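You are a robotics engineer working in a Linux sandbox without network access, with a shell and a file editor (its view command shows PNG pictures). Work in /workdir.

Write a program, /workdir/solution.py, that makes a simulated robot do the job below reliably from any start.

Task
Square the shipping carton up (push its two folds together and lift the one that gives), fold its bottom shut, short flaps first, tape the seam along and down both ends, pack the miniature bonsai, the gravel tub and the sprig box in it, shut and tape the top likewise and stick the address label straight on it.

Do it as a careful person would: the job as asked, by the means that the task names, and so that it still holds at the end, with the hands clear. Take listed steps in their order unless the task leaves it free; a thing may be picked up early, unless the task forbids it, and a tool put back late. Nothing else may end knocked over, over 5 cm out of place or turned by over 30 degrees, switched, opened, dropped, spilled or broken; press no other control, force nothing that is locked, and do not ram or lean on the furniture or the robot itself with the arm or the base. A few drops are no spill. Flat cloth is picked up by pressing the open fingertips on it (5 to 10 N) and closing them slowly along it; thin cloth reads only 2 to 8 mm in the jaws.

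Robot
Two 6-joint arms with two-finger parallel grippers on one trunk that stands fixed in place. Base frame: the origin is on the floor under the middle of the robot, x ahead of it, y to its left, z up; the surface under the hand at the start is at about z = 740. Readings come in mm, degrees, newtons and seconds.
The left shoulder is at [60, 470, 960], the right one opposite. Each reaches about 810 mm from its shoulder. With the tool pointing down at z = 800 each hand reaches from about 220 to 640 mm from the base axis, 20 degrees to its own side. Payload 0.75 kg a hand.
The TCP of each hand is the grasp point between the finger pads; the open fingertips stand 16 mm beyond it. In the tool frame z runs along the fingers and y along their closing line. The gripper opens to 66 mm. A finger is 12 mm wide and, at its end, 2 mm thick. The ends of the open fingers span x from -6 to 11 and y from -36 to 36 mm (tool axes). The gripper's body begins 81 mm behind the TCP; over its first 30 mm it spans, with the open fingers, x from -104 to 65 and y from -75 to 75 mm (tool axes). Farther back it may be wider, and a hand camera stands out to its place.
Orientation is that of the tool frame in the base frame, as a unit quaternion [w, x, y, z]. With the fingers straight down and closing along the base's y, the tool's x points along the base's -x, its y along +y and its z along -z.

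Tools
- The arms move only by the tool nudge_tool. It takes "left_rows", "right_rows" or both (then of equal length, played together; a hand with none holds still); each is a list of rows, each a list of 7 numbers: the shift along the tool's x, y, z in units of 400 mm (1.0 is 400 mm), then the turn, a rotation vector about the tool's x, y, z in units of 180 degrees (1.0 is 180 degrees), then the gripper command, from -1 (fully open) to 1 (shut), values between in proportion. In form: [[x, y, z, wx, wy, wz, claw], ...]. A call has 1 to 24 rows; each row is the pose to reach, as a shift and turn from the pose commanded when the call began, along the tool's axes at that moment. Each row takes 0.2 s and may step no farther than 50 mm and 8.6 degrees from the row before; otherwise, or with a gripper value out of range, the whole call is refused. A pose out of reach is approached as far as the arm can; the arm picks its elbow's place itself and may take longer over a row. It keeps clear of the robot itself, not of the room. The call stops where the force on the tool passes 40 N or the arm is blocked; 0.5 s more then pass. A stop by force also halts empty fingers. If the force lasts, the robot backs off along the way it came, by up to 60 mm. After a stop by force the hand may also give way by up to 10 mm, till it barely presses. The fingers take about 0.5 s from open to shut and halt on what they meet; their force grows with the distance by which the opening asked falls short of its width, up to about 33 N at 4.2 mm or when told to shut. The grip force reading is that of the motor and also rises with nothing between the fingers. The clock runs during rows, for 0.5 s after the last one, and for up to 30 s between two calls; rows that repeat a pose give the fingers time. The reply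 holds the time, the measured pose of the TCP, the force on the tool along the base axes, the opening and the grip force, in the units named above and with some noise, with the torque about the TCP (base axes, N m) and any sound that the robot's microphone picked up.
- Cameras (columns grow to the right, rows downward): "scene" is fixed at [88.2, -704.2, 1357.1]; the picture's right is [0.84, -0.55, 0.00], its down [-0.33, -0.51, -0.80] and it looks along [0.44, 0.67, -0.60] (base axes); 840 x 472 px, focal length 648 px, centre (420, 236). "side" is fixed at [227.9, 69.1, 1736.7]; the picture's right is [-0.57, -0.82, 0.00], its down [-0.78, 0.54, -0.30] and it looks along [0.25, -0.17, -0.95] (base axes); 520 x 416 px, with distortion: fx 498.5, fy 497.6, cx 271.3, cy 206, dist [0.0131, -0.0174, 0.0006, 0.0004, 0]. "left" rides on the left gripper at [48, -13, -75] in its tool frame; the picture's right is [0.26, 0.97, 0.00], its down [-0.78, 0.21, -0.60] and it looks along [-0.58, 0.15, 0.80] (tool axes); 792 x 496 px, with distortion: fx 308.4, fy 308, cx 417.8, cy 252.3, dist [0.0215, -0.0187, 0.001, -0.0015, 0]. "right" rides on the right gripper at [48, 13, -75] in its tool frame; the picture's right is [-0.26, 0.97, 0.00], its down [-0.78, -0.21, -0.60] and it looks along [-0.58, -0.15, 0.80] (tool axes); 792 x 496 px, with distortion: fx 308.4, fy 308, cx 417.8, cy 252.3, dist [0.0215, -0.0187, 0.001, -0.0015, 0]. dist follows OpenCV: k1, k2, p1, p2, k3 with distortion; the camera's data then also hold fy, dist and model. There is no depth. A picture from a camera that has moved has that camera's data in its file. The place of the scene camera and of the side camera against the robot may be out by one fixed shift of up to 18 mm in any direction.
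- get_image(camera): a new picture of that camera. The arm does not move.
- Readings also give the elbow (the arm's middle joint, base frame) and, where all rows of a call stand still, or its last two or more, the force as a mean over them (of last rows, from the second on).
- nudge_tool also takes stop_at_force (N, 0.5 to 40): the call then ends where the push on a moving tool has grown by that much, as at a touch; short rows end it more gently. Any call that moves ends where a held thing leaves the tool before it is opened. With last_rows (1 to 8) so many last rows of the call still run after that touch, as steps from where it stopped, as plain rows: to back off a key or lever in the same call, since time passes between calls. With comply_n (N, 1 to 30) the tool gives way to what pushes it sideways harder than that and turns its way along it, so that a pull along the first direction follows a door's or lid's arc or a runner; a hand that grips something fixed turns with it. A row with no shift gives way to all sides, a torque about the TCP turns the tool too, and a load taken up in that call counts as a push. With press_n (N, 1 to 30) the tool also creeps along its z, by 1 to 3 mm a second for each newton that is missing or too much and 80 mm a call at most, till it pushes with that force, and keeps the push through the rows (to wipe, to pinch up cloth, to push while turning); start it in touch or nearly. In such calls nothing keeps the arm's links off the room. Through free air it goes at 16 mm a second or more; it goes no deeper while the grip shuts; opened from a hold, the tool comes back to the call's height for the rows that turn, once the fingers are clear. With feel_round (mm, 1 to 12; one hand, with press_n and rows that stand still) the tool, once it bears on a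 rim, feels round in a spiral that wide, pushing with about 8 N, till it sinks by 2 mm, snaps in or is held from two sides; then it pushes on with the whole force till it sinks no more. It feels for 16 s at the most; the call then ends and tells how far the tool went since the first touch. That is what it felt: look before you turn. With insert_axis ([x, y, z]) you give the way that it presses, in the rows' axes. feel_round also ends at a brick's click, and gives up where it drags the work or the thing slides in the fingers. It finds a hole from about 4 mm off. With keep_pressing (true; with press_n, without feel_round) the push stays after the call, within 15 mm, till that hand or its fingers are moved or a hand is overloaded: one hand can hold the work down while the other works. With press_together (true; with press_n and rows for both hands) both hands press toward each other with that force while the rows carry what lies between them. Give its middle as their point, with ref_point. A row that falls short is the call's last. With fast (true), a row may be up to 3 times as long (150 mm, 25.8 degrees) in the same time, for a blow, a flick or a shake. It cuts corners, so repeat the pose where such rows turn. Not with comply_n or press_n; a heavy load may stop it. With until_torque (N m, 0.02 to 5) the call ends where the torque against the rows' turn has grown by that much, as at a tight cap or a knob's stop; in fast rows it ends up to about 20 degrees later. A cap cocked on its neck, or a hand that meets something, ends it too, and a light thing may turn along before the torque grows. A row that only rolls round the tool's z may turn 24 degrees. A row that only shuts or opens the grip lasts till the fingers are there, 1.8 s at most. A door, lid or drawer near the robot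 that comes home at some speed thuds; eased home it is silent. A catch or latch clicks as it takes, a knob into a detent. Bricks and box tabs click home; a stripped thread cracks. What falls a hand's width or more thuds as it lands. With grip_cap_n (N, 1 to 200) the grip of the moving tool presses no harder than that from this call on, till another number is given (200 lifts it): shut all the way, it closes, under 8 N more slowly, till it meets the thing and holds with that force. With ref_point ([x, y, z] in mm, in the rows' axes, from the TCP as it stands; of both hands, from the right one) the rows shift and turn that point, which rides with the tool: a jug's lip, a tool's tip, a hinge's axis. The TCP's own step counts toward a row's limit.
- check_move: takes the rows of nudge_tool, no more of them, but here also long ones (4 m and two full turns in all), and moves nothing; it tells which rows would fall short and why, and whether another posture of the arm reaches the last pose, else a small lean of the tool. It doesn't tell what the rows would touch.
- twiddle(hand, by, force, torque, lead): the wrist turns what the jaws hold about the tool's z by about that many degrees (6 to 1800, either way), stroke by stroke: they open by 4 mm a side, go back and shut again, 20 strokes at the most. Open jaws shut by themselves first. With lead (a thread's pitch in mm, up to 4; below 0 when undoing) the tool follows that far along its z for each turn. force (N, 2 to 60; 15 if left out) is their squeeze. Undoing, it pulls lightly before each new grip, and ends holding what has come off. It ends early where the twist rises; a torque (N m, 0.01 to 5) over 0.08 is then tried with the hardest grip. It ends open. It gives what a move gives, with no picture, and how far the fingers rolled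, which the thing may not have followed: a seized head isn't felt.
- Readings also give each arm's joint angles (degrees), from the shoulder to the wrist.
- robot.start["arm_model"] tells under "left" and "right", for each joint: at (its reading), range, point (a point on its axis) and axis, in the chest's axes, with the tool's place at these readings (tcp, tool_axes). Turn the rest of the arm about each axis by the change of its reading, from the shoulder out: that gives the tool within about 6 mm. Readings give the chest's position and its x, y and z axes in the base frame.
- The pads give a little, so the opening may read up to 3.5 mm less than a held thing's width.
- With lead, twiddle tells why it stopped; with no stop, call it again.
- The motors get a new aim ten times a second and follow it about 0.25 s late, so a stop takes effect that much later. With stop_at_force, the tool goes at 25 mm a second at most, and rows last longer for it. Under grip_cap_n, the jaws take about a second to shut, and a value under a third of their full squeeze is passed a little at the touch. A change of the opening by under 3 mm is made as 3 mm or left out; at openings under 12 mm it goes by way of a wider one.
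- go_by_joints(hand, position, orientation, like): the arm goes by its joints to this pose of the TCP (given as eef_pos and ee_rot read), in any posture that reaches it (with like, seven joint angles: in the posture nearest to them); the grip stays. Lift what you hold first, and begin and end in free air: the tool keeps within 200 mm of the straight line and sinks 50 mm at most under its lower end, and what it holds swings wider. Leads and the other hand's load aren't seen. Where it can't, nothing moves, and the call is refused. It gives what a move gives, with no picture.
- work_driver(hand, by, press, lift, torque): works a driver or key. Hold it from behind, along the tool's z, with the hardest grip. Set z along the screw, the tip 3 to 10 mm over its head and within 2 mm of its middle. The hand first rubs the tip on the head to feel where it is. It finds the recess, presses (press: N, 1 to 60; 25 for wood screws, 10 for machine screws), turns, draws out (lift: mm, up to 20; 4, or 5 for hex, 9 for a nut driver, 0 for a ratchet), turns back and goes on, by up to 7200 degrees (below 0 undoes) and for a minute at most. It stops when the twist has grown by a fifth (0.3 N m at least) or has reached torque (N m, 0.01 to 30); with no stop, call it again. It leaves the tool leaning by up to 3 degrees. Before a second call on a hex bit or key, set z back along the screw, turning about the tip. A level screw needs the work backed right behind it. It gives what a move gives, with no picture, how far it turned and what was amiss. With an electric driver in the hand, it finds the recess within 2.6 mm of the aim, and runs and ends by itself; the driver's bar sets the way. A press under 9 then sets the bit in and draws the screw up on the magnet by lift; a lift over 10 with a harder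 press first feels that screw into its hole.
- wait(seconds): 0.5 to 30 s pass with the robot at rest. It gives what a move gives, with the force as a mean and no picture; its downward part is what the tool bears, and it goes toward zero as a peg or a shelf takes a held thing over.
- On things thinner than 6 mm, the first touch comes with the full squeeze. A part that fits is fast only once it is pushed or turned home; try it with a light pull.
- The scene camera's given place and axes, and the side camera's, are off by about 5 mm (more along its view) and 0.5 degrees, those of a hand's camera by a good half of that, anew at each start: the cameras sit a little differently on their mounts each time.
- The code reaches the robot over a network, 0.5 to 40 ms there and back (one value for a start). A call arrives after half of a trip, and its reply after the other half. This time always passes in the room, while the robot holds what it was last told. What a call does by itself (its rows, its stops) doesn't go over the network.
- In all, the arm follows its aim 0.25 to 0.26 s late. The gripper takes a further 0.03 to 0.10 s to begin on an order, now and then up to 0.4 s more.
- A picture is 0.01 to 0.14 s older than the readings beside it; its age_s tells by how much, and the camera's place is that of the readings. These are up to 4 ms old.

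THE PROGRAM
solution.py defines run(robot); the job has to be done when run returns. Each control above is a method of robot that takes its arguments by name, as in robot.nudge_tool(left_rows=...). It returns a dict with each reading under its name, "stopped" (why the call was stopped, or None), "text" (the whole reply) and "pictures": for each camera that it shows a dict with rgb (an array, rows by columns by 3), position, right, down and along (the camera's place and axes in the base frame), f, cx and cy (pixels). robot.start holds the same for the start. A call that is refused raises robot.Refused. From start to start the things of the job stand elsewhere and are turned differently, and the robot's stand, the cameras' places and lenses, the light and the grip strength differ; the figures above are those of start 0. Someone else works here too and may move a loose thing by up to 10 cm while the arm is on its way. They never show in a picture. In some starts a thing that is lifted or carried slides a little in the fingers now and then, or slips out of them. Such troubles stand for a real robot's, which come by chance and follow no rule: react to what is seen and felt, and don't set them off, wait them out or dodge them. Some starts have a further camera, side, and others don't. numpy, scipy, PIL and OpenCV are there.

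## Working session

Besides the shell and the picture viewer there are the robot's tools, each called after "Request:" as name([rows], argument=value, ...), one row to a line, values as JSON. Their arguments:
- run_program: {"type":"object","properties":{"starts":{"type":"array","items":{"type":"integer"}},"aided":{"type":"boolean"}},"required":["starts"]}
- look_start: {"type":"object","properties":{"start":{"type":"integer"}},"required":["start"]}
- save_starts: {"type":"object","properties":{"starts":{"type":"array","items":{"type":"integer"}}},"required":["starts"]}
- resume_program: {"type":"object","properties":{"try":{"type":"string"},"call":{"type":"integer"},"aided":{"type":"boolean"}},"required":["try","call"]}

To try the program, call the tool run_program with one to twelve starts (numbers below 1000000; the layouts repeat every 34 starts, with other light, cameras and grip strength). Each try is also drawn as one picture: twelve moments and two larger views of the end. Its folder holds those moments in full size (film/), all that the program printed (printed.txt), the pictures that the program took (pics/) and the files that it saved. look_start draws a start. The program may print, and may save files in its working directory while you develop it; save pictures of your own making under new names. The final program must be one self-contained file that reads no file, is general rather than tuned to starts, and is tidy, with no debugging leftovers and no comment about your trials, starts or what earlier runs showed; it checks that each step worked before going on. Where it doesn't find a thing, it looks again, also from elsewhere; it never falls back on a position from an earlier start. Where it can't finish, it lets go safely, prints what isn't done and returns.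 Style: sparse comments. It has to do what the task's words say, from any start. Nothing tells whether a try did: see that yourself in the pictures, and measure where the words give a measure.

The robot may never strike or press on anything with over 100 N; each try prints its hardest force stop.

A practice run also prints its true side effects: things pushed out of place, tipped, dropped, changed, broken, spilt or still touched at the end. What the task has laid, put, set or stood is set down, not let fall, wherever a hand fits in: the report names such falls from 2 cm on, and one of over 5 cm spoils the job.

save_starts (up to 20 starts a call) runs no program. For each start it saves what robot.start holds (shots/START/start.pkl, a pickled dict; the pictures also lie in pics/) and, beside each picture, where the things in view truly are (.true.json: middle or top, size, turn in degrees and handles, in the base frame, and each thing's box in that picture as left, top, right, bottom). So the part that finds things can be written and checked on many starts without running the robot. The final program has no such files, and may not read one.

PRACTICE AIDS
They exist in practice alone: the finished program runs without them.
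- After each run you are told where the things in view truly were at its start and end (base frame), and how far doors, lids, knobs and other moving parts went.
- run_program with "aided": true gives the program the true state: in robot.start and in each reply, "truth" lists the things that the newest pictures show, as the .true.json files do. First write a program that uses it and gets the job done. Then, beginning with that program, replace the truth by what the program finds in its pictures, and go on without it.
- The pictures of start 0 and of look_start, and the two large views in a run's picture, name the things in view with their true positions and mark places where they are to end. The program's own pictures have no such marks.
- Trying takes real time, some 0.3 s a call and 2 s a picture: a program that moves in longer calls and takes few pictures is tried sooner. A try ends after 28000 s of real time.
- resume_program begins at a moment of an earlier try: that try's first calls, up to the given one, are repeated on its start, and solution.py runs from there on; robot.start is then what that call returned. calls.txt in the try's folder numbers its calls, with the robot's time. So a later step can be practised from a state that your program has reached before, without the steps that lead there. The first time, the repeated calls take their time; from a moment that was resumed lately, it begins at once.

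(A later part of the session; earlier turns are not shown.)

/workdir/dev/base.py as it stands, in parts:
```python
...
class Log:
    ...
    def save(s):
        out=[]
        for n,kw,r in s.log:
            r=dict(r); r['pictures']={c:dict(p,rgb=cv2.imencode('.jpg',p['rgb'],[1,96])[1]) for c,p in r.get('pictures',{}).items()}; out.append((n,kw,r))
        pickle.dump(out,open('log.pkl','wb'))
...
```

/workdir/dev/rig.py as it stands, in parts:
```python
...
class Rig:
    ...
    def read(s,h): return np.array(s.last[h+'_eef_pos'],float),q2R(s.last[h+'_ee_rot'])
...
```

```bash
cd /workdir && cmp solution.py bak/final_147.py && echo same; ls runs | grep ^147; cat runs/147_start314/printed.txt | tail -40; cat src/l_label.py
```

```text
same
147_start308
147_start309
147_start310
147_start311
147_start312
147_start313
147_start314
147_start315
147_start316
147_start317
147_start318
147_start319
Trouble in the step "pack the gravel tub": the gravel tub was missed
Trouble in the step "stick the label on": the label is not in the hand
Trouble in the step "stick the label on": the label was not found
Trouble in the step "stick the label on": the label was not found
Trouble in the step "stick the label on": the label was not found
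Trouble in the step "stick the label on": the label was not found
Trouble in the step "stick the label on": the label was not found
Not done: stick the label on

#: Labelling
LABEL_V=-22.
def label_grip(head,turn,pitch=20): return orient(head,pitch,-90)@ry(turn)
def peel_pose(place,style,back=0.,up=0.):
    """The left hand at the label's free end, one finger under it."""
    return by_tip(spot(place,75+up)-level(place[2]+90)*(44+back),label_grip(place[2]+90,*style))
def peeling(place,style): return [peel_pose(place,style,*at) for at in((60,0),(0,0),(10,8),(25,25),(45,45),(70,70),(100,110))]
def lay_pose(carton,turn,height,back=0.):
    """The left hand on the arc that lays the hanging label down, far end first."""
    return by_tip(carton.at(55-np.sqrt(101**2-min(height,54)**2)-back,LABEL_V,carton.TOP+height),label_grip(carton.head,turn))
def dab_pose(carton,roll,u,up=0.): return by_tip(carton.at(u,LABEL_V,carton.TOP+2+up),orient(carton.head+180,72,roll))
def lay_move(turn): return Move('left',lambda carton,turn:[lay_pose(carton,turn,*at) for at in((110,0),(6,0),(9,60))],(turn,))
DAB_MOVE=Move('right',lambda carton,roll:[dab_pose(carton,roll,*at) for at in((100,75),(48,0),(-48,0))],(0,180),30)
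LABEL_MOVES=[lay_move(0),DAB_MOVE]
def peel_style(rig,place):
    """The turn and pitch of a grip that suits both the feeder and the carton."""
    move=Move('left',lambda _,style:peeling(place,style),gap=36,skip=('label',))
    return max(product((0,30,-15,15,-30),(20,28)),key=lambda style:min(2.5,move.rate(rig,rig.carton,style),lay_move(style[0]).best(rig,rig.carton)[0]))
def peel_label(rig):
    place,style=close_in(rig,'left','label',partial(peel_style,rig),peeling,36); DBG(place,style,TRUE('label')); rig.move('left',*peel_pose(place,style,28),step=12); rig.settle('left'); rig.move('left',*peel_pose(place,style),step=8); rig.settle('left'); rig.grip(['left'],0)
    rig.label_turn=style[0]; rig['left'].hold('label',*np.c_[np.array([(0,0,50),(0,20,90)])@ry(style[0]),(45,45)]); DBG_LOOK('grip',of='label',cam='left')
    for pose in peeling(place,style)[2:]: rig.move('left',*pose,step=5)
    DBG_LOOK('peeled',of='label',cam='left')
def holds_label(rig):
    """Whether the label is seen to hang from the left hand's fingers."""
    p,R=rig['left'].pose; side,_,along=(R@ry(-rig.label_turn)).T; way=orient(bearing(along),35)[:,2]
    points=np.array([[p+R[:,2]*TIP+way*ahead+side*across for ahead in range(15,76,5)] for across in range(-28,29,4)])
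    votes,known=np.sum([view.votes('white',points) for view in rig.look('right','scene')],(0,2,3)); DBG('hanging',votes,known)
    return votes>-.4*known
def dab(rig,roll,u):
    carton,right=rig.carton,rig['right']; right.exert(); rig.move('right',*dab_pose(carton,roll,u,14)); rig.settle('right',tolerance=2,tries=1)
    right.exert(-UP*5); rig.move('right',*dab_pose(carton,roll,u),step=5)
def stick_label(rig):
    """Lays the label on the carton with the left hand and presses it on with the right."""
    left=rig['left']
    if rig.label_laid: _,roll=approach(rig,DAB_MOVE)
    else:
        if not left.held: within_reach(rig,LABEL_MOVES,taping_place); peel_label(rig)
        carton,turn,roll=approach(rig,lay_move(rig.label_turn),DAB_MOVE); DBG_LOOK('over',inside='label',cam='right')
        if not holds_label(rig): left.hold(None); raise Trouble('the label is not in the hand')
        rig.move('left',*lay_pose(carton,turn,68)); rig.settle('left')
        for height in(50,35,20,6): rig.move('left',*lay_pose(carton,turn,height),step=4); rig.settle('left',tries=1)
        dab(rig,roll,46); rig.label_laid=True; left.hold(None); rig.withdraw(right=UP*14); dab(rig,roll,5)
        rig.move('left',*lay_pose(carton,turn,9),12); rig.grip(['left'],12); rig.move('left',*lay_pose(carton,turn,9,60),step=5); rig.move('left',*lay_pose(carton,turn,80,110))
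    for u in(-25,-48): rig.withdraw(right=UP*14); dab(rig,roll,u)
    rig.withdraw(right=UP*90); check_label(rig)
def check_label(rig):
    carton=rig.carton; views=look_at(rig,'right',carton.at(0,LABEL_V,carton.TOP),distances=(240,300)); carton=track(rig)
    def label(x): return placed([('white',brick((-58,-38.3,0),(58,38.3,.5)))],carton.at(x[0],x[1],carton.TOP),rz(carton.head+x[2]))
    (u,v,askew),share,_=fit(views+rig.look('scene'),label,(0,LABEL_V,0),(20,20,10),(40,20,10,5,4)); DBG('label',u,v,askew,share*100,INSIDE('label'))
    if share<.5 or abs(askew)>8 or abs(u)>52 or abs(v)>40: raise Trouble('the label is not seen to lie straight on the carton')
```

```bash
cd /workdir && python3 tmp/ends.py 147; ls runs/147_start314/ ; ls runs/147_start314/pics | grep png | tail -60 | tr '\n' ' '; tail -120 runs/147_start314/calls.txt | cut -c1-160
```

```text
calls.txt
film
film.png
pics
printed.txt
solution.py
717_left.png 718_scene.png 723_left.png 727_scene.png 728_left.png 729_right.png 733_left.png 741_left.png 745_scene.png 746_left.png 747_right.png 756_scene.png 757_left.png 758_right.png 761_scene.png 762_left.png 763_right.png 775_scene.png 776_left.png 777_right.png 784_scene.png 785_left.png 786_right.png 798_scene.png 799_left.png 800_right.png 803_scene.png 804_left.png 805_right.png 807_scene.png 808_left.png 809_right.png 829_scene.png 830_left.png 831_right.png 839_scene.png 840_left.png 841_right.png 859_scene.png 860_left.png 861_right.png 864_right.png 865_scene.png 878_right.png 882_right.png 886_right.png 892_right.png 900_right.png 913_right.png 916_right.png 918_right.png 920_right.png 924_right.png 950_right.png 964_right.png 970_right.png 988_right.png 991_right.png 993_right.png 998_right.png 1147 1520.2 s get_image
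1148 1520.3 s get_image
1149 1525.6 s nudge_tool
1150 1525.7 s get_image
1151 1525.7 s get_image
1152 1531.3 s nudge_tool
1153 1531.3 s get_image
1154 1531.4 s get_image
1155 1536.5 s nudge_tool
1156 1536.5 s get_image
1157 1536.6 s get_image
1158 1540.2 s get_image
1159 1543.1 s get_image
1160 1547.7 s nudge_tool
1161 1549.0 s nudge_tool
1162 1550.2 s nudge_tool
1163 1551.4 s nudge_tool
1164 1552.1 s nudge_tool
1165 1552.8 s nudge_tool
1166 1556.0 s nudge_tool
1167 1559.0 s nudge_tool
1168 1559.9 s nudge_tool
1169 1560.0 s get_image
1170 1563.2 s nudge_tool
1171 1563.2 s get_image
1172 1566.5 s nudge_tool
1173 1568.9 s nudge_tool
1174 1569.0 s get_image
1175 1571.4 s nudge_tool
1176 1574.2 s nudge_tool
1177 1574.2 s get_image
1178 1577.0 s nudge_tool
1179 1581.3 s nudge_tool
1180 1581.3 s get_image
1181 1585.5 s nudge_tool
1182 1595.7 s nudge_tool
1183 1599.7 s nudge_tool
1184 1599.7 s get_image
1185 1599.8 s get_image
1186 1601.6 s nudge_tool
1187 1601.7 s get_image
1188 1601.8 s get_image
1189 1604.8 s nudge_tool
1190 1604.8 s get_image
1191 1604.9 s get_image
1192 1607.0 s nudge_tool
1193 1607.0 s get_image
1194 1607.1 s get_image
1195 1611.5 s nudge_tool
1196 1611.5 s get_image
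1197 1611.6 s get_image
1198 1616.6 s nudge_tool
1199 1616.7 s get_image
1200 1616.8 s get_image
1201 1622.3 s nudge_tool
1202 1622.4 s get_image
1203 1622.5 s get_image
1204 1628.5 s nudge_tool
1205 1628.5 s get_image
1206 1628.7 s get_image
1207 1632.2 s get_image
1208 1635.2 s get_image
1209 1639.3 s nudge_tool
1210 1640.7 s nudge_tool
1211 1641.8 s nudge_tool
1212 1643.0 s nudge_tool
1213 1643.8 s nudge_tool
1214 1644.5 s nudge_tool
1215 1648.1 s nudge_tool
1216 1651.4 s nudge_tool
1217 1652.4 s nudge_tool
1218 1652.4 s get_image
1219 1655.7 s nudge_tool
1220 1655.7 s get_image
1221 1658.9 s nudge_tool
1222 1661.3 s nudge_tool
1223 1661.4 s get_image
1224 1663.8 s nudge_tool
1225 1666.6 s nudge_tool
1226 1666.7 s get_image
1227 1669.5 s nudge_tool
1228 1673.7 s nudge_tool
1229 1673.8 s get_image
1230 1678.0 s nudge_tool
1231 1688.2 s nudge_tool
1232 1692.2 s nudge_tool
1233 1692.2 s get_image
1234 1692.3 s get_image
1235 1694.1 s nudge_tool
1236 1694.2 s get_image
1237 1694.3 s get_image
1238 1697.3 s nudge_tool
1239 1697.3 s get_image
1240 1697.4 s get_image
1241 1699.5 s nudge_tool
1242 1699.5 s get_image
1243 1699.6 s get_image
1244 1704.2 s nudge_tool
1245 1704.2 s get_image
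1246 1704.3 s get_image
1247 1709.7 s nudge_tool
1248 1709.7 s get_image
1249 1709.8 s get_image
1250 1715.9 s nudge_tool
1251 1716.0 s get_image
1252 1716.1 s get_image
1253 1721.3 s nudge_tool
1254 1721.4 s get_image
1255 1721.5 s get_image
1256 1725.3 s get_image
1257 1728.4 s get_image
1258 1732.6 s nudge_tool
1259 1733.9 s nudge_tool
1260 1735.1 s nudge_tool
1261 1736.2 s nudge_tool
1262 1737.0 s nudge_tool
1263 1737.7 s nudge_tool
1264 1740.9 s nudge_tool
1265 1743.8 s nudge_tool
1266 1744.9 s nudge_tool
```

View /workdir/tmp/m.png

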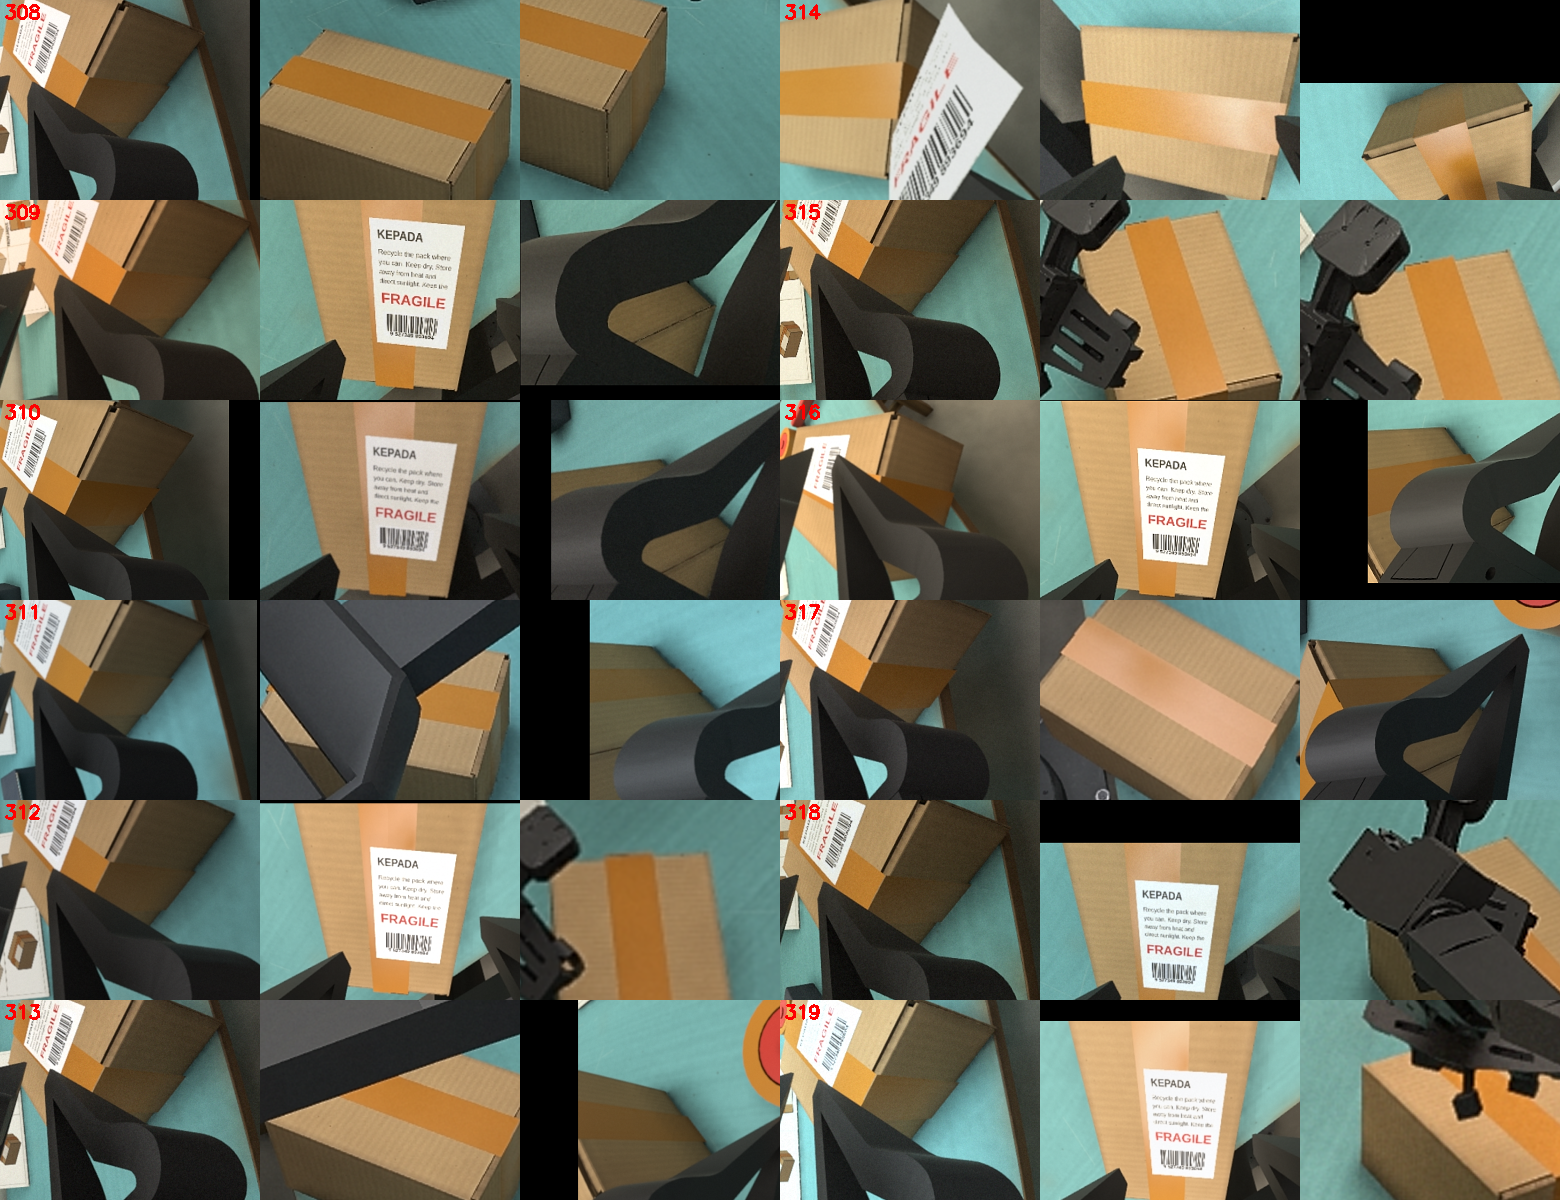

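```bash
cd /workdir && ls runs/147_start314/pics | grep png | sort -n | awk -F_ '$1>990' | tr '\n' ' '; sed -n 985,1075p runs/147_start314/calls.txt | cut -c1-60 | tr '\n' ';'
```

```text
991_right.png 993_right.png 998_right.png 1004_right.png 1012_right.png 1018_scene.png 1019_left.png 1020_right.png 1028_right.png 1029_scene.png 1031_left.png 1032_scene.png 1045_scene.png 1046_left.png 1047_right.png 1048_right.png 1049_scene.png 1059_scene.png 1061_left.png 1064_right.png 1067_left.png 1070_right.png 1074_left.png 1075_scene.png 1077_left.png 1078_scene.png 1080_left.png 1081_scene.png 1083_left.png 1084_scene.png 1086_left.png 1087_scene.png 1089_left.png 1090_scene.png 1092_left.png 1093_scene.png 1095_left.png 1096_scene.png 1097_scene.png 1098_scene.png 1107_scene.png 1109_left.png 1112_right.png 1115_left.png 1118_right.png 1122_left.png 1123_scene.png 1125_left.png 1126_scene.png 1128_left.png 1129_scene.png 1131_left.png 1132_scene.png 1134_left.png 1135_scene.png 1137_left.png 1138_scene.png 1140_left.png 1141_scene.png 1143_left.png 1144_scene.png 1145_scene.png 1146_scene.png 1156_scene.png 1158_left.png 1161_right.png 1164_left.png 1167_right.png 1171_left.png 1172_scene.png 1174_left.png 1175_scene.png 1177_left.png 1178_scene.png 1180_left.png 1181_scene.png 1183_left.png 1184_scene.png 1186_left.png 1187_scene.png 1189_left.png 1190_scene.png 1192_left.png 1193_scene.png 1194_scene.png 1195_scene.png 1205_scene.png 1207_left.png 1210_right.png 1213_left.png 1216_right.png 1220_left.png 1221_scene.png 1223_left.png 1224_scene.png 1226_left.png 1227_scene.png 1229_left.png 1230_scene.png 1232_left.png 1233_scene.png 1235_left.png 1236_scene.png 1238_left.png 1239_scene.png 1241_left.png 1242_scene.png 1243_scene.png 1244_scene.png 1254_scene.png 1256_left.png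 1259_right.png 1262_left.png 1265_right.png 1269_left.png 1270_scene.png 1272_left.png 1273_scene.png 1275_left.png 1276_scene.png 1278_left.png 1279_scene.png 1281_left.png 1282_scene.png 1284_left.png 1285_scene.png 1287_left.png 1288_scene.png 1290_left.png 1291_scene.png 1292_scene.png 1293_scene.png 985 1224.5 s nudge_tool;986 1228.0 s nudge_tool;987 1230.4 s nudge_tool;988 1231.2 s nudge_tool;989 1232.6 s nudge_tool;990 1234.1 s nudge_tool;991 1235.4 s nudge_tool;992 1235.4 s get_image;993 1235.5 s get_image;994 1241.2 s nudge_tool;995 1241.2 s get_image;996 1241.3 s get_image;997 1242.7 s nudge_tool;998 1243.4 s nudge_tool;999 1244.8 s nudge_tool;1000 1246.2 s nudge_tool;1001 1247.3 s nudge_tool;1002 1248.8 s nudge_tool;1003 1250.6 s nudge_tool;1004 1252.7 s nudge_tool;1005 1255.5 s nudge_tool;1006 1258.6 s nudge_tool;1007 1263.4 s nudge_tool;1008 1267.9 s nudge_tool;1009 1268.0 s get_image;1010 1268.1 s get_image;1011 1268.2 s get_image;1012 1268.5 s get_image;1013 1268.6 s get_image;1014 1270.0 s nudge_tool;1015 1271.3 s nudge_tool;1016 1272.5 s nudge_tool;1017 1273.7 s nudge_tool;1018 1274.4 s nudge_tool;1019 1275.2 s nudge_tool;1020 1280.0 s nudge_tool;1021 1285.0 s nudge_tool;1022 1289.3 s nudge_tool;1023 1289.4 s get_image;1024 1292.7 s nudge_tool;1025 1292.7 s get_image;1026 1295.9 s nudge_tool;1027 1298.3 s nudge_tool;1028 1298.4 s get_image;1029 1300.8 s nudge_tool;1030 1303.6 s nudge_tool;1031 1303.6 s get_image;1032 1306.4 s nudge_tool;1033 1310.7 s nudge_tool;1034 1310.7 s get_image;1035 1314.9 s nudge_tool;1036 1324.6 s nudge_tool;1037 1328.5 s nudge_tool;1038 1328.5 s get_image;1039 1328.6 s get_image;1040 1330.6 s nudge_tool;1041 1330.6 s get_image;1042 1330.7 s get_image;1043 1333.8 s nudge_tool;1044 1333.8 s get_image;1045 1333.9 s get_image;1046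 1336.0 s nudge_tool;1047 1336.0 s get_image;1048 1336.1 s get_image;1049 1340.2 s nudge_tool;1050 1340.2 s get_image;1051 1340.3 s get_image;1052 1345.6 s nudge_tool;1053 1345.7 s get_image;1054 1345.7 s get_image;1055 1351.8 s nudge_tool;1056 1351.9 s get_image;1057 1352.0 s get_image;1058 1356.4 s nudge_tool;1059 1356.4 s get_image;1060 1356.5 s get_image;1061 1360.0 s get_image;1062 1363.0 s get_image;1063 1367.2 s nudge_tool;1064 1368.5 s nudge_tool;1065 1369.7 s nudge_tool;1066 1370.9 s nudge_tool;1067 1371.6 s nudge_tool;1068 1372.4 s nudge_tool;1069 1377.1 s nudge_tool;1070 1378.1 s nudge_tool;1071 1378.1 s get_image;1072 1381.4 s nudge_tool;1073 1381.4 s get_image;1074 1384.6 s nudge_tool;1075 1387.1 s nudge_tool;
```

```bash
cd /workdir && cat src/y_run.py; grep -n "def votes" -A12 src/c_see.py; grep -n "def look" -A10 src/*.py | cut -c1-260
```

```text
#: The job
def taping_place(rig):
    carrying=[cage_move(hand,start=rig.carton) for hand in HANDS] if rig.carton.front>70 else[carry_move(rig.carton)]
    later=LABEL_MOVES if rig.carton.closed_below else[cage_move(hand,goal=UPRIGHT) for hand in HANDS]
    return station(rig,[*carrying,HOLD_MOVE,*STROKE_MOVES,*later],rig.carton.but(x=380,y=-175,head=-50,shear=90),range(345,466,15),range(-210,-104,15),range(-65,-34,5))
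def fold_flaps(rig):
    """Folds the short flaps in, then the long ones, and brings the carton to where it is taped."""
    if rig.carton.back<BENT:
        if not rig.carton.closed_below and abs(rig.carton.shear-90)>8: square(rig)
        within_reach(rig,FLAP_MOVES,packing_place if rig.carton.closed_below else shear_bench); fold_short_flaps(rig); crease(rig,'back')
        rig['right'].hold(None); rig.withdraw(right=UP*60+rig.carton.d*25); rest(rig,'right'); expect(rig,rig.carton.but(right=85)); track(rig)
    if rig.carton.front<BENT: crease(rig,'front',taping_place(rig))
def tape(rig):
    fold_flaps(rig); within_reach(rig,(HOLD_MOVE,*STROKE_MOVES),taping_place); hold_shut(rig)
    if not can_make(rig,map(stroke_move,(40,48)),least=-7): raise Trouble('the carton has slid out of reach')
    take_gun(rig); lay_tape(rig)
def finish(rig):
    for hand in HANDS: rest(rig,hand)
def let_go(rig):
    """Frees the hands from the carton, draws them clear and puts back what they hold."""
    top=max(origin[2]+(centres+halves)[:,2].max() for name,(origin,_,centres,halves) in rig.things.items() if name!='leaflet')
    for hand,arm in rig.arms.items():
        arm.exert(); arm.goal=None
        if arm.held=='carton': arm.hold(None)
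    for hand in HANDS:
        with suppress(Trouble): rig[hand].held or rig.grip([hand],max(rig[hand].gap,46))
    for shift in(lambda arm:UP*12-arm.pose[1][:,2]*45*(not arm.held),lambda arm:UP*np.clip(top+70-arm.pose[0][2],0,250)):
        for hand,arm in rig.arms.items():
            with suppress(Trouble): rig.withdraw(**{hand:shift(arm)})
    for hand,arm in rig.arms.items():
        with suppress(Trouble):
            if KIND.get(arm.held) in ITEMS: put_back(rig,hand)
            if arm.held=='tape gun': put_gun(rig)
            rest(rig,hand)
def recover(rig):
    """After a failed step: clears the hands, then looks at the carton and for whatever has slipped out."""
    let_go(rig)
    if any(KIND.get(arm.held) in ITEMS for arm in rig.arms.values()): raise Trouble('an item could not be put back')
    if rig.carton is None: return
    review(rig)
    rig.things={name:thing for name,thing in rig.things.items() if KIND.get(name) not in rig.astray}
    for name in FIRST_SEEN:
        if known_as(rig,name) or name in rig.packed or name in(KIND.get(arm.held) for arm in rig.arms.values()): continue
        if name in ITEMS and rig.carton.closed_below and is_packed(rig,name): rig.packed.append(name)
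        else: find(rig,name)
    if 'tape gun' in rig.astray and not rig['right'].held: right_gun(rig); rest(rig,'right')
    for name in set(items_out(rig))&set(ROLLED): stand_item(rig,name)
STEPS=(('find the things',survey),('make room for the carton',make_room),('open the carton',open_tube),('stand it up',stand_up),('square it',square),
 ('fold the bottom flaps',fold_flaps),('tape the bottom',tape),('put the tape gun back',put_gun),('turn the carton over',turn_over),('spread the top flaps',splay),
 *((f'pack the {item}',partial(pack,item=item)) for item in ITEMS),('fold the top flaps',fold_flaps),('tape the top',tape),('put the tape gun back again',put_gun),('stick the label on',stick_label),('move the hands clear',finish))
ATTEMPTS=6
def run(robot):
    rig=Rig(robot)
    for number,(name,step) in enumerate(STEPS):
        if DBG_SKIP(rig,number): continue
        for arm in rig.arms.values(): arm.margin=0.
        for attempt in range(ATTEMPTS):
            try:
                if attempt: recover(rig)
                step(rig); break
            except Exception as trouble: print(f'Trouble in the step "{name}": {trouble}'); DBG_TRACE()
        else:
            with suppress(Exception): let_go(rig)
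            print('Not done:',', '.join(name for name,_ in STEPS[number:-1])); return
    print('The carton is packed, taped and labelled.')
    for item in rig.astray&set(ITEMS): print(f'Not done: the {item} was not set down; it slipped into the carton and lies as it fell.')
73:    def votes(self,kind,points):
74-        """+1 where a grid of points shows that kind of surface, -1 where it shows another, 0 where it is hidden."""
75-        colours=self.colours(self.pixels(points)); known=self.shows(points)*(1 if kind=='dark' else 1-colour_is('dark',colours))
76-        return (2*colour_is(kind,colours)-1)*known,known
77-
78-def slab(corner,a,b,c): ring=corner+np.array([a*0,a,a+b,b]); return np.array([ring,ring+c])
79-def brick(low,high): low=np.array(low,float); return slab(low,*np.diag(high-low))
80-def drum(x,y,z0,z1,r0,r1=None,n=20):
81-    angles=np.arange(n)*360/n
82-    return np.array([np.c_[x+r*cos(angles),y+r*sin(angles),np.full(n,z)] for z,r in((z0,r0),(z1,r1 or r0))])
83-def bar(x0,x1,y,z,half_width,half_height,radius):
84-    angles=np.arange(15,360,30); ring=np.c_[cos(angles),sin(angles)]; ring=np.sign(ring)*(np.array([half_width,half_height])-radius)+radius*ring+(y,z)
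85-    return np.array([np.c_[np.full(12,x),ring] for x in(x0,x1)])
src/b_rig.py:182:    def look(self,*cameras): return [View(self,name,self.robot.get_image(camera=name)['pictures'][name]) for name in cameras]
--
src/d_find.py:93:def look_from(rig,hand,q): rig.travel(hand,fk(hand,q),66); return rig.look(hand)
src/d_find.py:94:def look_at(rig,hand,target,others=(),distances=(260,340),downs=(85,68,50)):
src/d_find.py-95-    """A hand camera's view of the target, from another side than the other views."""
src/d_find.py-96-    Q=vantages(rig,hand,target,distances,downs)
src/d_find.py-97-    if not len(Q): return []
src/d_find.py-98-    p,R=chains(hand,Q)[2:]; rays=unit(p+R@rig[hand].lens[0]-target); apart=np.min([np.full(len(Q),.7),*(norm(rays-unit(view.p-target),axis=1) for view in others)],0)
src/d_find.py-99-    return look_from(rig,hand,Q[(300*apart-effort(Q,rig[hand].q)+60*rays[:,2]).argmax()])
src/d_find.py-100-def rest(rig,hand): rig.travel(hand,(np.array([330,-420.*SIDE[hand],1030]),orient(0,80)))
src/d_find.py-101-def find(rig,name,hands=HANDS):
src/d_find.py-102-    """Looks for a thing where it was, then from other sides and over the rest of the table."""
src/d_find.py-103-    near=rig.places.get(name); views=[]
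src/d_find.py-104-    for k,target in enumerate([near]*2*(near is not None)+[(330,220),(530,200),(400,400),(420,-50),(620,-150),(480,-480),(650,-560)][::-1 if name in GUNS else 1]):
--
src/i_tape.py:113:    def look(self):
src/i_tape.py-114-        see_grip(self.rig); self.seen_under=self.torque; DBG(self.key,'rol',self.roller,'grip',self.rig.gun,'trim',self.trim,'rips',self.rips,'snap'*('snap' in self.rig.heard))
src/i_tape.py-115-    def through(self,*keys,step=7.):
src/i_tape.py-116-        rig=self.rig; carton,right=rig.carton,rig['right']; keys=np.array([self.key,*keys],float); self.key=keys[-1]; steps=np.abs(np.diff(keys,axis=0))
src/i_tape.py-117-        rows=np.r_[0,np.cumsum(np.max([norm(steps[:,:2],axis=1)/step,steps[:,2]/4,norm(steps[:,3:],axis=1)/4.1],0)+1e-6)]; marks=np.linspace(0,rows[-1],int(rows[-1])+2)[1:]
src/i_tape.py-118-        for u,z,swing,along,upward in zip(*(np.interp(marks,rows,column) for column in keys.T)):
src/i_tape.py-119-            p,R=gun_pose(carton,rig.gun,u,z,swing); force=carton.d*along+UP*upward; self.torque=cross(carton.at(u,0,z)-p,force)/1000; free=[along==0,True,upward==0]
src/i_tape.py-120-            right.exert(force+UP*3,self.torque); rig.play({'right':[(p+rz(carton.head)@(self.trim*free),self.flex@R)]})
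src/i_tape.py-121-            self.trim=np.clip(self.trim+.4*([u,0,z]-self.roller),-8,8)*free
src/i_tape.py-122-            if norm(right.miss)>26: raise Trouble('the tape gun is stuck')
src/i_tape.py-123-    def land(self,way,target,outward,normal,brace=lambda push:None):
```

```bash
cd /workdir && python3 -c "
from PIL import Image, ImageDraw
import json
d='runs/147_start314/pics/'
n=['1031_left','1032_scene','1045_scene','1046_left','1047_right','1048_right','1049_scene','1061_left','1059_scene']
m=Image.new('RGB',(3*700,3*440))
for i,k in enumerate(n):
    im=Image.open(d+k+'.png').convert('RGB').resize((700,440)); ImageDraw.Draw(im).text((5,5),k,fill='red'); m.paste(im,(i%3*700,i//3*440))
m.save('tmp/m2.png')
print(open(d+'1048_right.json').read())
"
```

```text
{"position": [463.5, -324.8, 1003.8], "right": [-0.8633, -0.495, 0.0984], "down": [-0.2326, 0.5633, 0.7929], "along": [-0.4479, 0.6615, -0.6014], "f": 308.4, "cx": 417.8, "cy": 252.3, "fy": 308.0, "dist": [0.0215, -0.0187, 0.001, -0.0015, 0], "model": "radial", "age_s": 0.05}
```

View /workdir/tmp/m2.png

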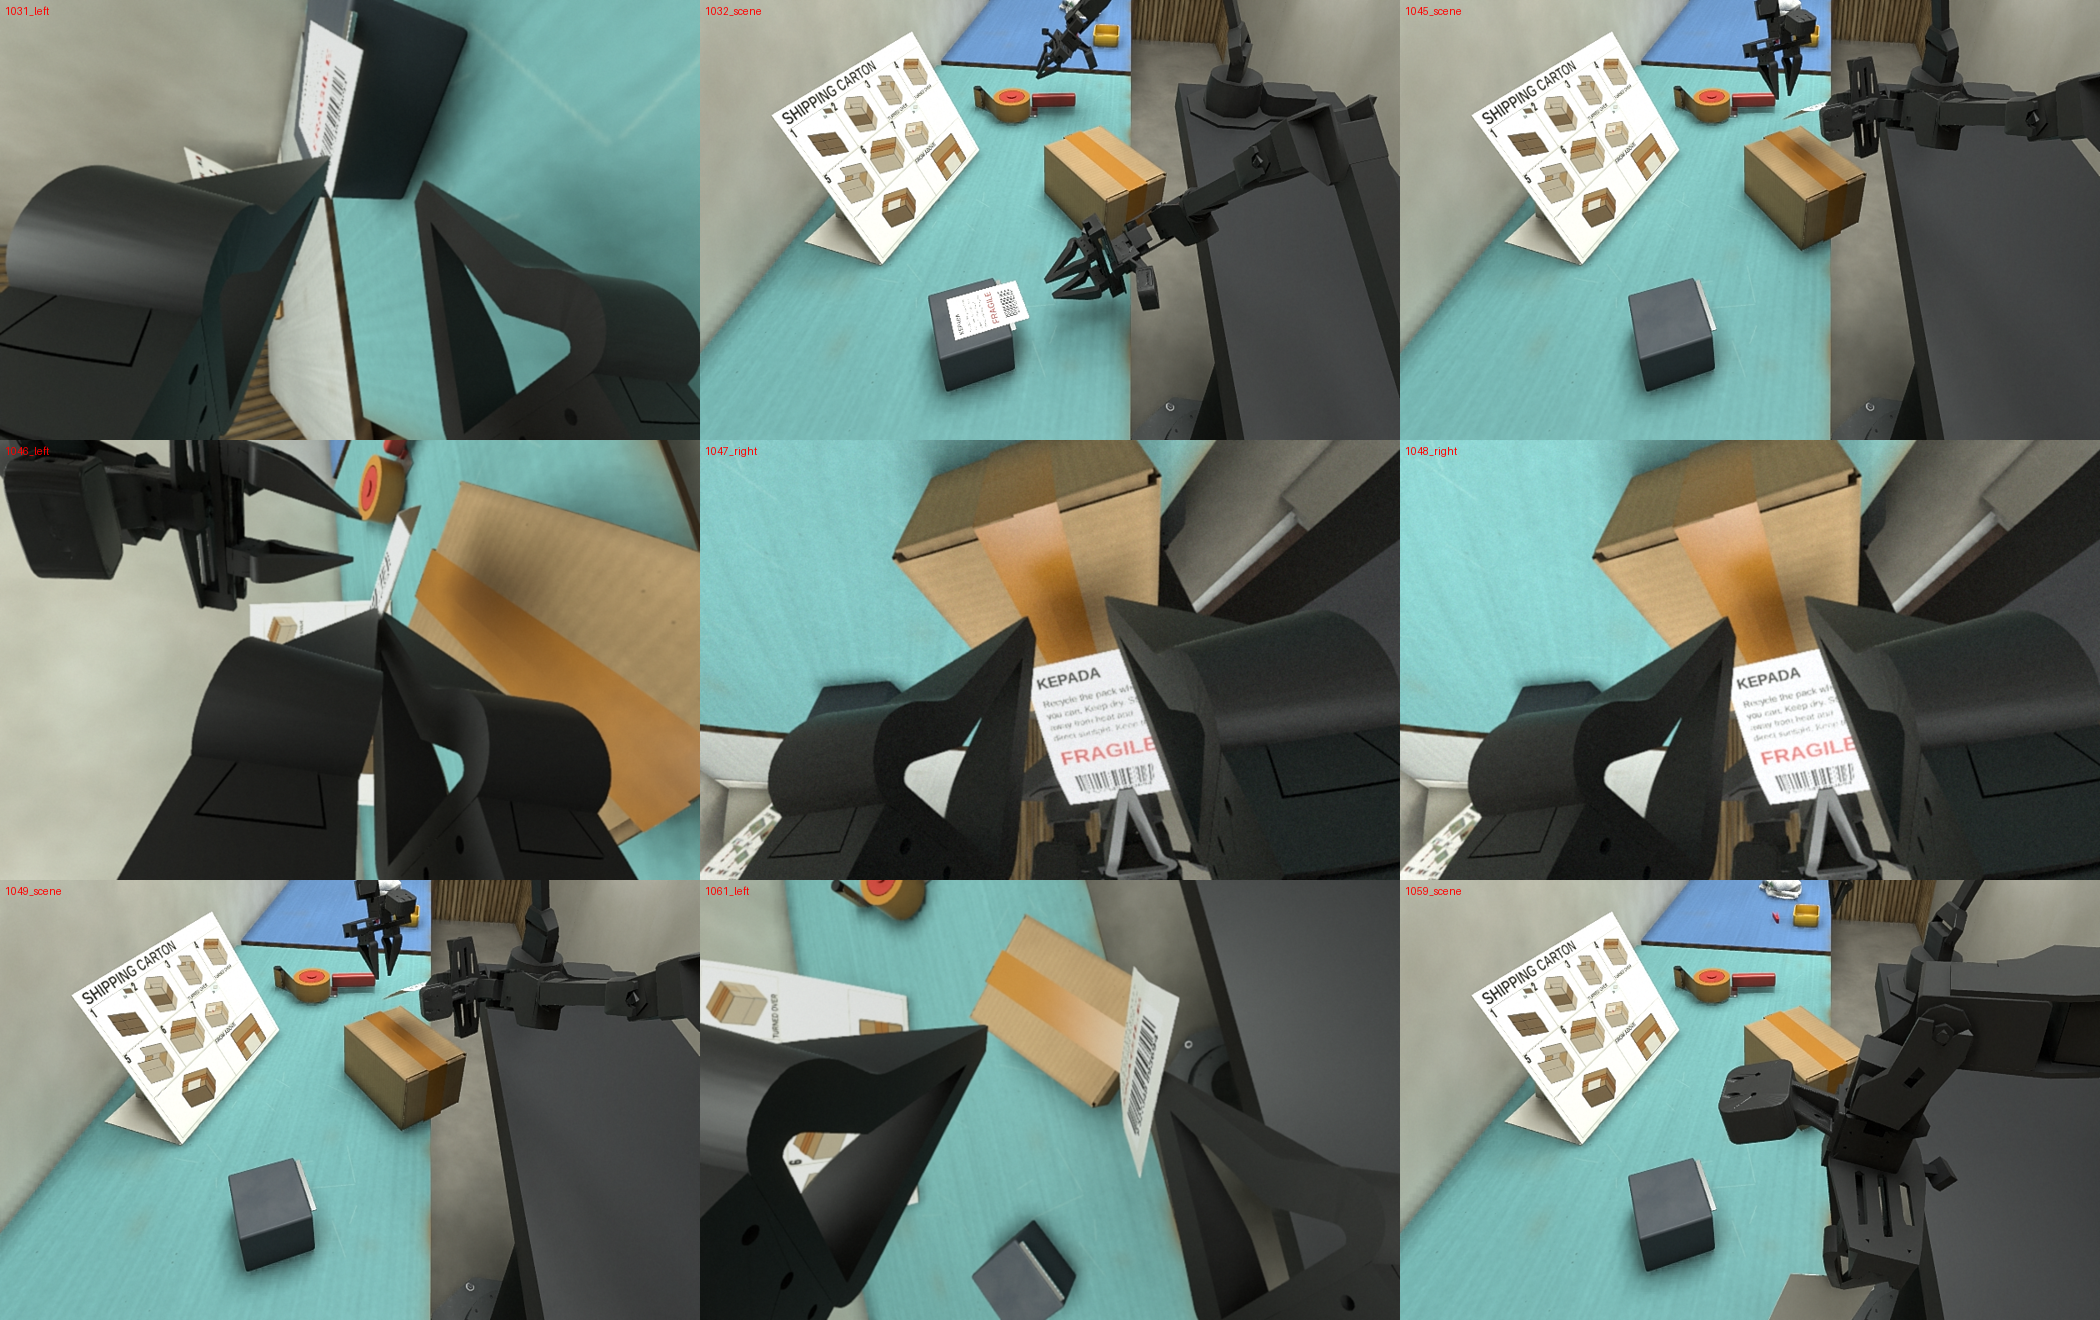

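```bash
cd /workdir && sed -n 1,77p src/c_see.py | cut -c1-300; grep -n "lens" src/b_rig.py | cut -c1-300; grep -n "def close_in" -A14 src/*.py | cut -c1-300; sed -n 101,118p src/d_find.py | cut -c1-300
```

```text
#: Seeing
def camera_axes(picture):
    u,_,v=np.linalg.svd(np.array([picture['right'],picture['down'],picture['along']],float).T)
    return u@v
def ramp(x,low,high): return np.clip((x-low)/(high-low),0,1)
def colour_is(kind,colours):
    """How well balanced colours (log red/green, log green/blue, log brightness) suit a kind of surface."""
    a,b,light=np.moveaxis(colours,-1,0)
    if kind=='table': return ramp(-a,.12,.22)*ramp(-np.abs(b),-.3,-.2)
    if kind=='solid': return 1-colour_is('table',colours)
    if kind=='card': return ramp(a+b,.16,.3)*ramp(a,-.02,.06)*ramp(b-.4*a,-.1,0)
    if kind=='red': return ramp(a,.4,.6)*ramp(-np.abs(b),-.45,-.33)
    if kind=='green': return ramp(-a,.15,.3)*ramp(b,.22,.4)
    if kind=='purple': return np.maximum(ramp(a,0,.12)*ramp(-b,.12,.28),ramp(np.minimum(a,-b),.01,.04)*ramp(light,.05,.2)*ramp(-a,-.35,-.25))
    if kind=='white': return ramp(-np.hypot(a,b),-.24,-.14)*ramp(light,-.1,.15)
    return ramp(-np.hypot(a,b),-.26,-.16)*ramp(-light,.35,.6)

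class Raster:
    """An image that is kept as short integers and read between its pixels."""
    def __init__(self,image): self.unit=np.float32(np.abs(image).max()/32000+1e-9); self.pixels=np.int16(image/self.unit)
    def __call__(self,uv): return self.unit*cv2.remap(self.pixels,uv.astype(np.float32),None,cv2.INTER_LINEAR,borderMode=cv2.BORDER_REPLICATE)

class View:
    """A picture with balanced colours, the true place of its camera and the arms as they stood."""
    def __init__(self,rig,name,picture):
        self.name=name; self.screens=(); self.given=(np.array(picture['position'],float),camera_axes(picture))
        self.focal=np.array([picture['f'],picture.get('fy',picture['f'])]); self.centre=np.array([picture['cx'],picture['cy']])-.5
        self.dist=np.array(picture.get('dist',[0]*5),float); self.size=np.array(picture['rgb'].shape[1::-1])
        balls=[arm_balls(arm.hand,arm.q,arm.opening) for arm in rig.arms.values()]
        self.balls=np.vstack([np.c_[centres[0],radii] for centres,radii in balls])
        if name=='scene': self.place(rig.scene_error)
        else:
            arm=rig[name]; self.lens=arm.lens; R=self.given[1]@arm.lens[1].T
            self.angles=arm.refined(arm.angles,self.given[0]-R@arm.lens[0],R); self.place(arm.error)
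        self.balls=self.balls[norm(self.balls[:,:3]-self.p,axis=1)>self.balls[:,3]+12]
        rgb=cv2.GaussianBlur(picture['rgb'].astype(np.float32),(0,0),.7); self.rgb=Raster(rgb); self.colours=Raster(self.balanced(rgb,rig.tints))
    def balanced(self,rgb,tints):
        """Makes up for clipped channels, and takes out the camera's colour cast and exposure by the look of the table or the card."""
        logs=np.log(rgb+8); image=np.dstack([logs[...,0]-logs[...,1],logs[...,1]-logs[...,2],logs.mean(2)])
        clipped=ramp(rgb,243,251); both=clipped[...,:2]*clipped[...,1:]; image[...,0]+=.15*ramp(255-rgb.min(2),12,30)*(clipped[...,0]-both[...,1])
        points=patch(320,700,-500,440,TABLE,12)[None]; uv=self.pixels(points); colours=Raster(image)(uv); a,b,light=np.moveaxis(colours,-1,0); lit=self.shows(points)&(light>4)
        teal,card=lit&(a<-.18)&(np.abs(b)<.25),lit&(np.abs(a-.19)<.26)&(np.abs(b-.34)<.2); count,tint=tints.get(self.name,(0,np.zeros(2)))
        for seen,usual,worth in((teal,(-.36,.03),1),(card,(.2,.33),.1)):
            unclipped=colours[seen&(self.rgb(uv).max(2)<240)]
            if len(unclipped)>max(40,count/worth,.6*seen.sum()): count,tint=tints[self.name]=len(unclipped)*worth,np.median(unclipped[:,:2],0)-usual
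        image[...,:2]-=np.float32(tint)*(1-both); image[...,2]-=np.median(light[teal]) if teal.sum()>30 else 5
        return image
    def place(self,error):
        if self.name=='scene': self.p,self.R=self.given[0]+error[:3],spin(error[3:])@self.given[1]
        else:
            p,R=mounted(self.name,error[12:],*fk(self.name,self.angles+error[:6])); self.p,self.R=p+R@(self.lens[0]+error[6:9]),R@spin(error[9:12])@self.lens[1]
    def pixels(self,points):
        local=(points-self.p)@self.R; x,y=np.moveaxis(np.clip(local[...,:2]/np.maximum(local[...,2:],1),-4,4),-1,0)
        k=self.dist; r2=np.minimum(x*x+y*y,3.2); radial=1+r2*(k[0]+r2*(k[1]+r2*k[4]))
        bent=[x*radial+2*k[2]*x*y+k[3]*(r2+2*x*x),y*radial+k[2]*(r2+2*y*y)+2*k[3]*x*y]
        return np.stack(bent,-1)*self.focal+self.centre
    def shows(self,points):
        """Whether points lie within the picture and not behind an arm or a screen."""
        uv=self.pixels(points); rays=points-self.p; depth=norm(rays,axis=-1,keepdims=True); to_balls=self.balls[:,:3]-self.p; along=rays@to_balls.T/depth
        hidden=((to_balls**2).sum(1)-along**2<self.balls[:,3]**2)&(along>0)&(along<depth+self.balls[:,3])
        shown=(rays@self.R[:,2]>15)&(uv>3).all(-1)&(uv<self.size-4).all(-1)&~hidden.any(-1)
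        for planes in self.screens: shown[shown]=entry(self.p,rays[shown],planes)>.97
        return shown
    def over_table(self,points):
        """Whether points surely have the table as their background."""
        rays=points-self.p; x,y,_=(self.p+rays*(TABLE-self.p[2])/np.minimum(rays[:,2:],-1e-6)).T
        return (x>330)&(x<900)&(y>-650)&(y<390)
    def past(self,carton):
        """This view, for things that the carton may hide."""
        view=copy(self); view.screens=[faces(board) for _,board in carton.parts()] if carton else()
        return view
    def votes(self,kind,points):
        """+1 where a grid of points shows that kind of surface, -1 where it shows another, 0 where it is hidden."""
        colours=self.colours(self.pixels(points)); known=self.shows(points)*(1 if kind=='dark' else 1-colour_is('dark',colours))
        return (2*colour_is(kind,colours)-1)*known,known

8:        self.lens=(R.T@(np.array(camera['position'])-p),R.T@camera_axes(camera))
src/e_plan.py:76:def close_in(rig,hand,name,plan,path_of,gap):
src/e_plan.py-77-    """Brings a hand before a thing and looks again until it is seen to stay there. Returns its place and what plan made of it."""
src/e_plan.py-78-    confirmed=False
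src/e_plan.py-79-    for _ in range(5):
src/e_plan.py-80-        place=rig.places[name]; planned=plan(place); go(rig,hand,path_of(place,planned),gap); rig.settle(hand,tolerance=2,tries=1)
src/e_plan.py-81-        seen=locate(rig,rig.look(hand,'scene'),name,place)
src/e_plan.py-82-        if norm(rig.places[name]-place)<15 and(seen or confirmed): return rig.places[name],planned
src/e_plan.py-83-        confirmed=not seen and norm(find(rig,name,(hand,))-place)<8
src/e_plan.py-84-    raise Trouble(f'the {name} does not stay in one place')
src/e_plan.py-85-def above(pose,height): return pose[0]+UP*height,*pose[1:]
def find(rig,name,hands=HANDS):
    """Looks for a thing where it was, then from other sides and over the rest of the table."""
    near=rig.places.get(name); views=[]
    for k,target in enumerate([near]*2*(near is not None)+[(330,220),(530,200),(400,400),(420,-50),(620,-150),(480,-480),(650,-560)][::-1 if name in GUNS else 1]):
        hand='left' if target[1]>-60 and 'left' in hands else hands[-1]; views=views[-3:]+look_at(rig,hand,spot(target,30),views[-1:])
        if(k or name in rig.things) and locate(rig,views+rig.look('scene'),name,near if k<2 else None): return rig.places[name]
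    raise Trouble(f'the {name} was not found')
def expect(rig,carton): rig.carton=carton; rig.things['carton']=carton.block()
def track(rig,hands=HANDS,loose=(),place=25,shear=3):
    """Fits the carton to new pictures. If doubt is left, the given hands look from elsewhere."""
    guess=rig.carton; views=rig.look('scene',*HANDS); hands=[hand for hand in hands if not rig[hand].held]
    for attempt in range(5):
        state,share,doubt=guess.matched(views,loose,place,shear)
        if share<.7: state,share,doubt=max((state,share,doubt),guess.sought(views,130).matched(views,loose,25,shear),key=lambda result:result[1])
        DBG('track',len(views),state,share*100,doubt,TRUE())
        state=state.settled()
        surprise=hands and attempt<2 and any(abs(getattr(state,name)-getattr(guess,name))>9 for name in loose)
        if share>.6 and not surprise and doubt<(3.5 if not hands else 1.2 if attempt<3 else 2): expect(rig,state); return state
```

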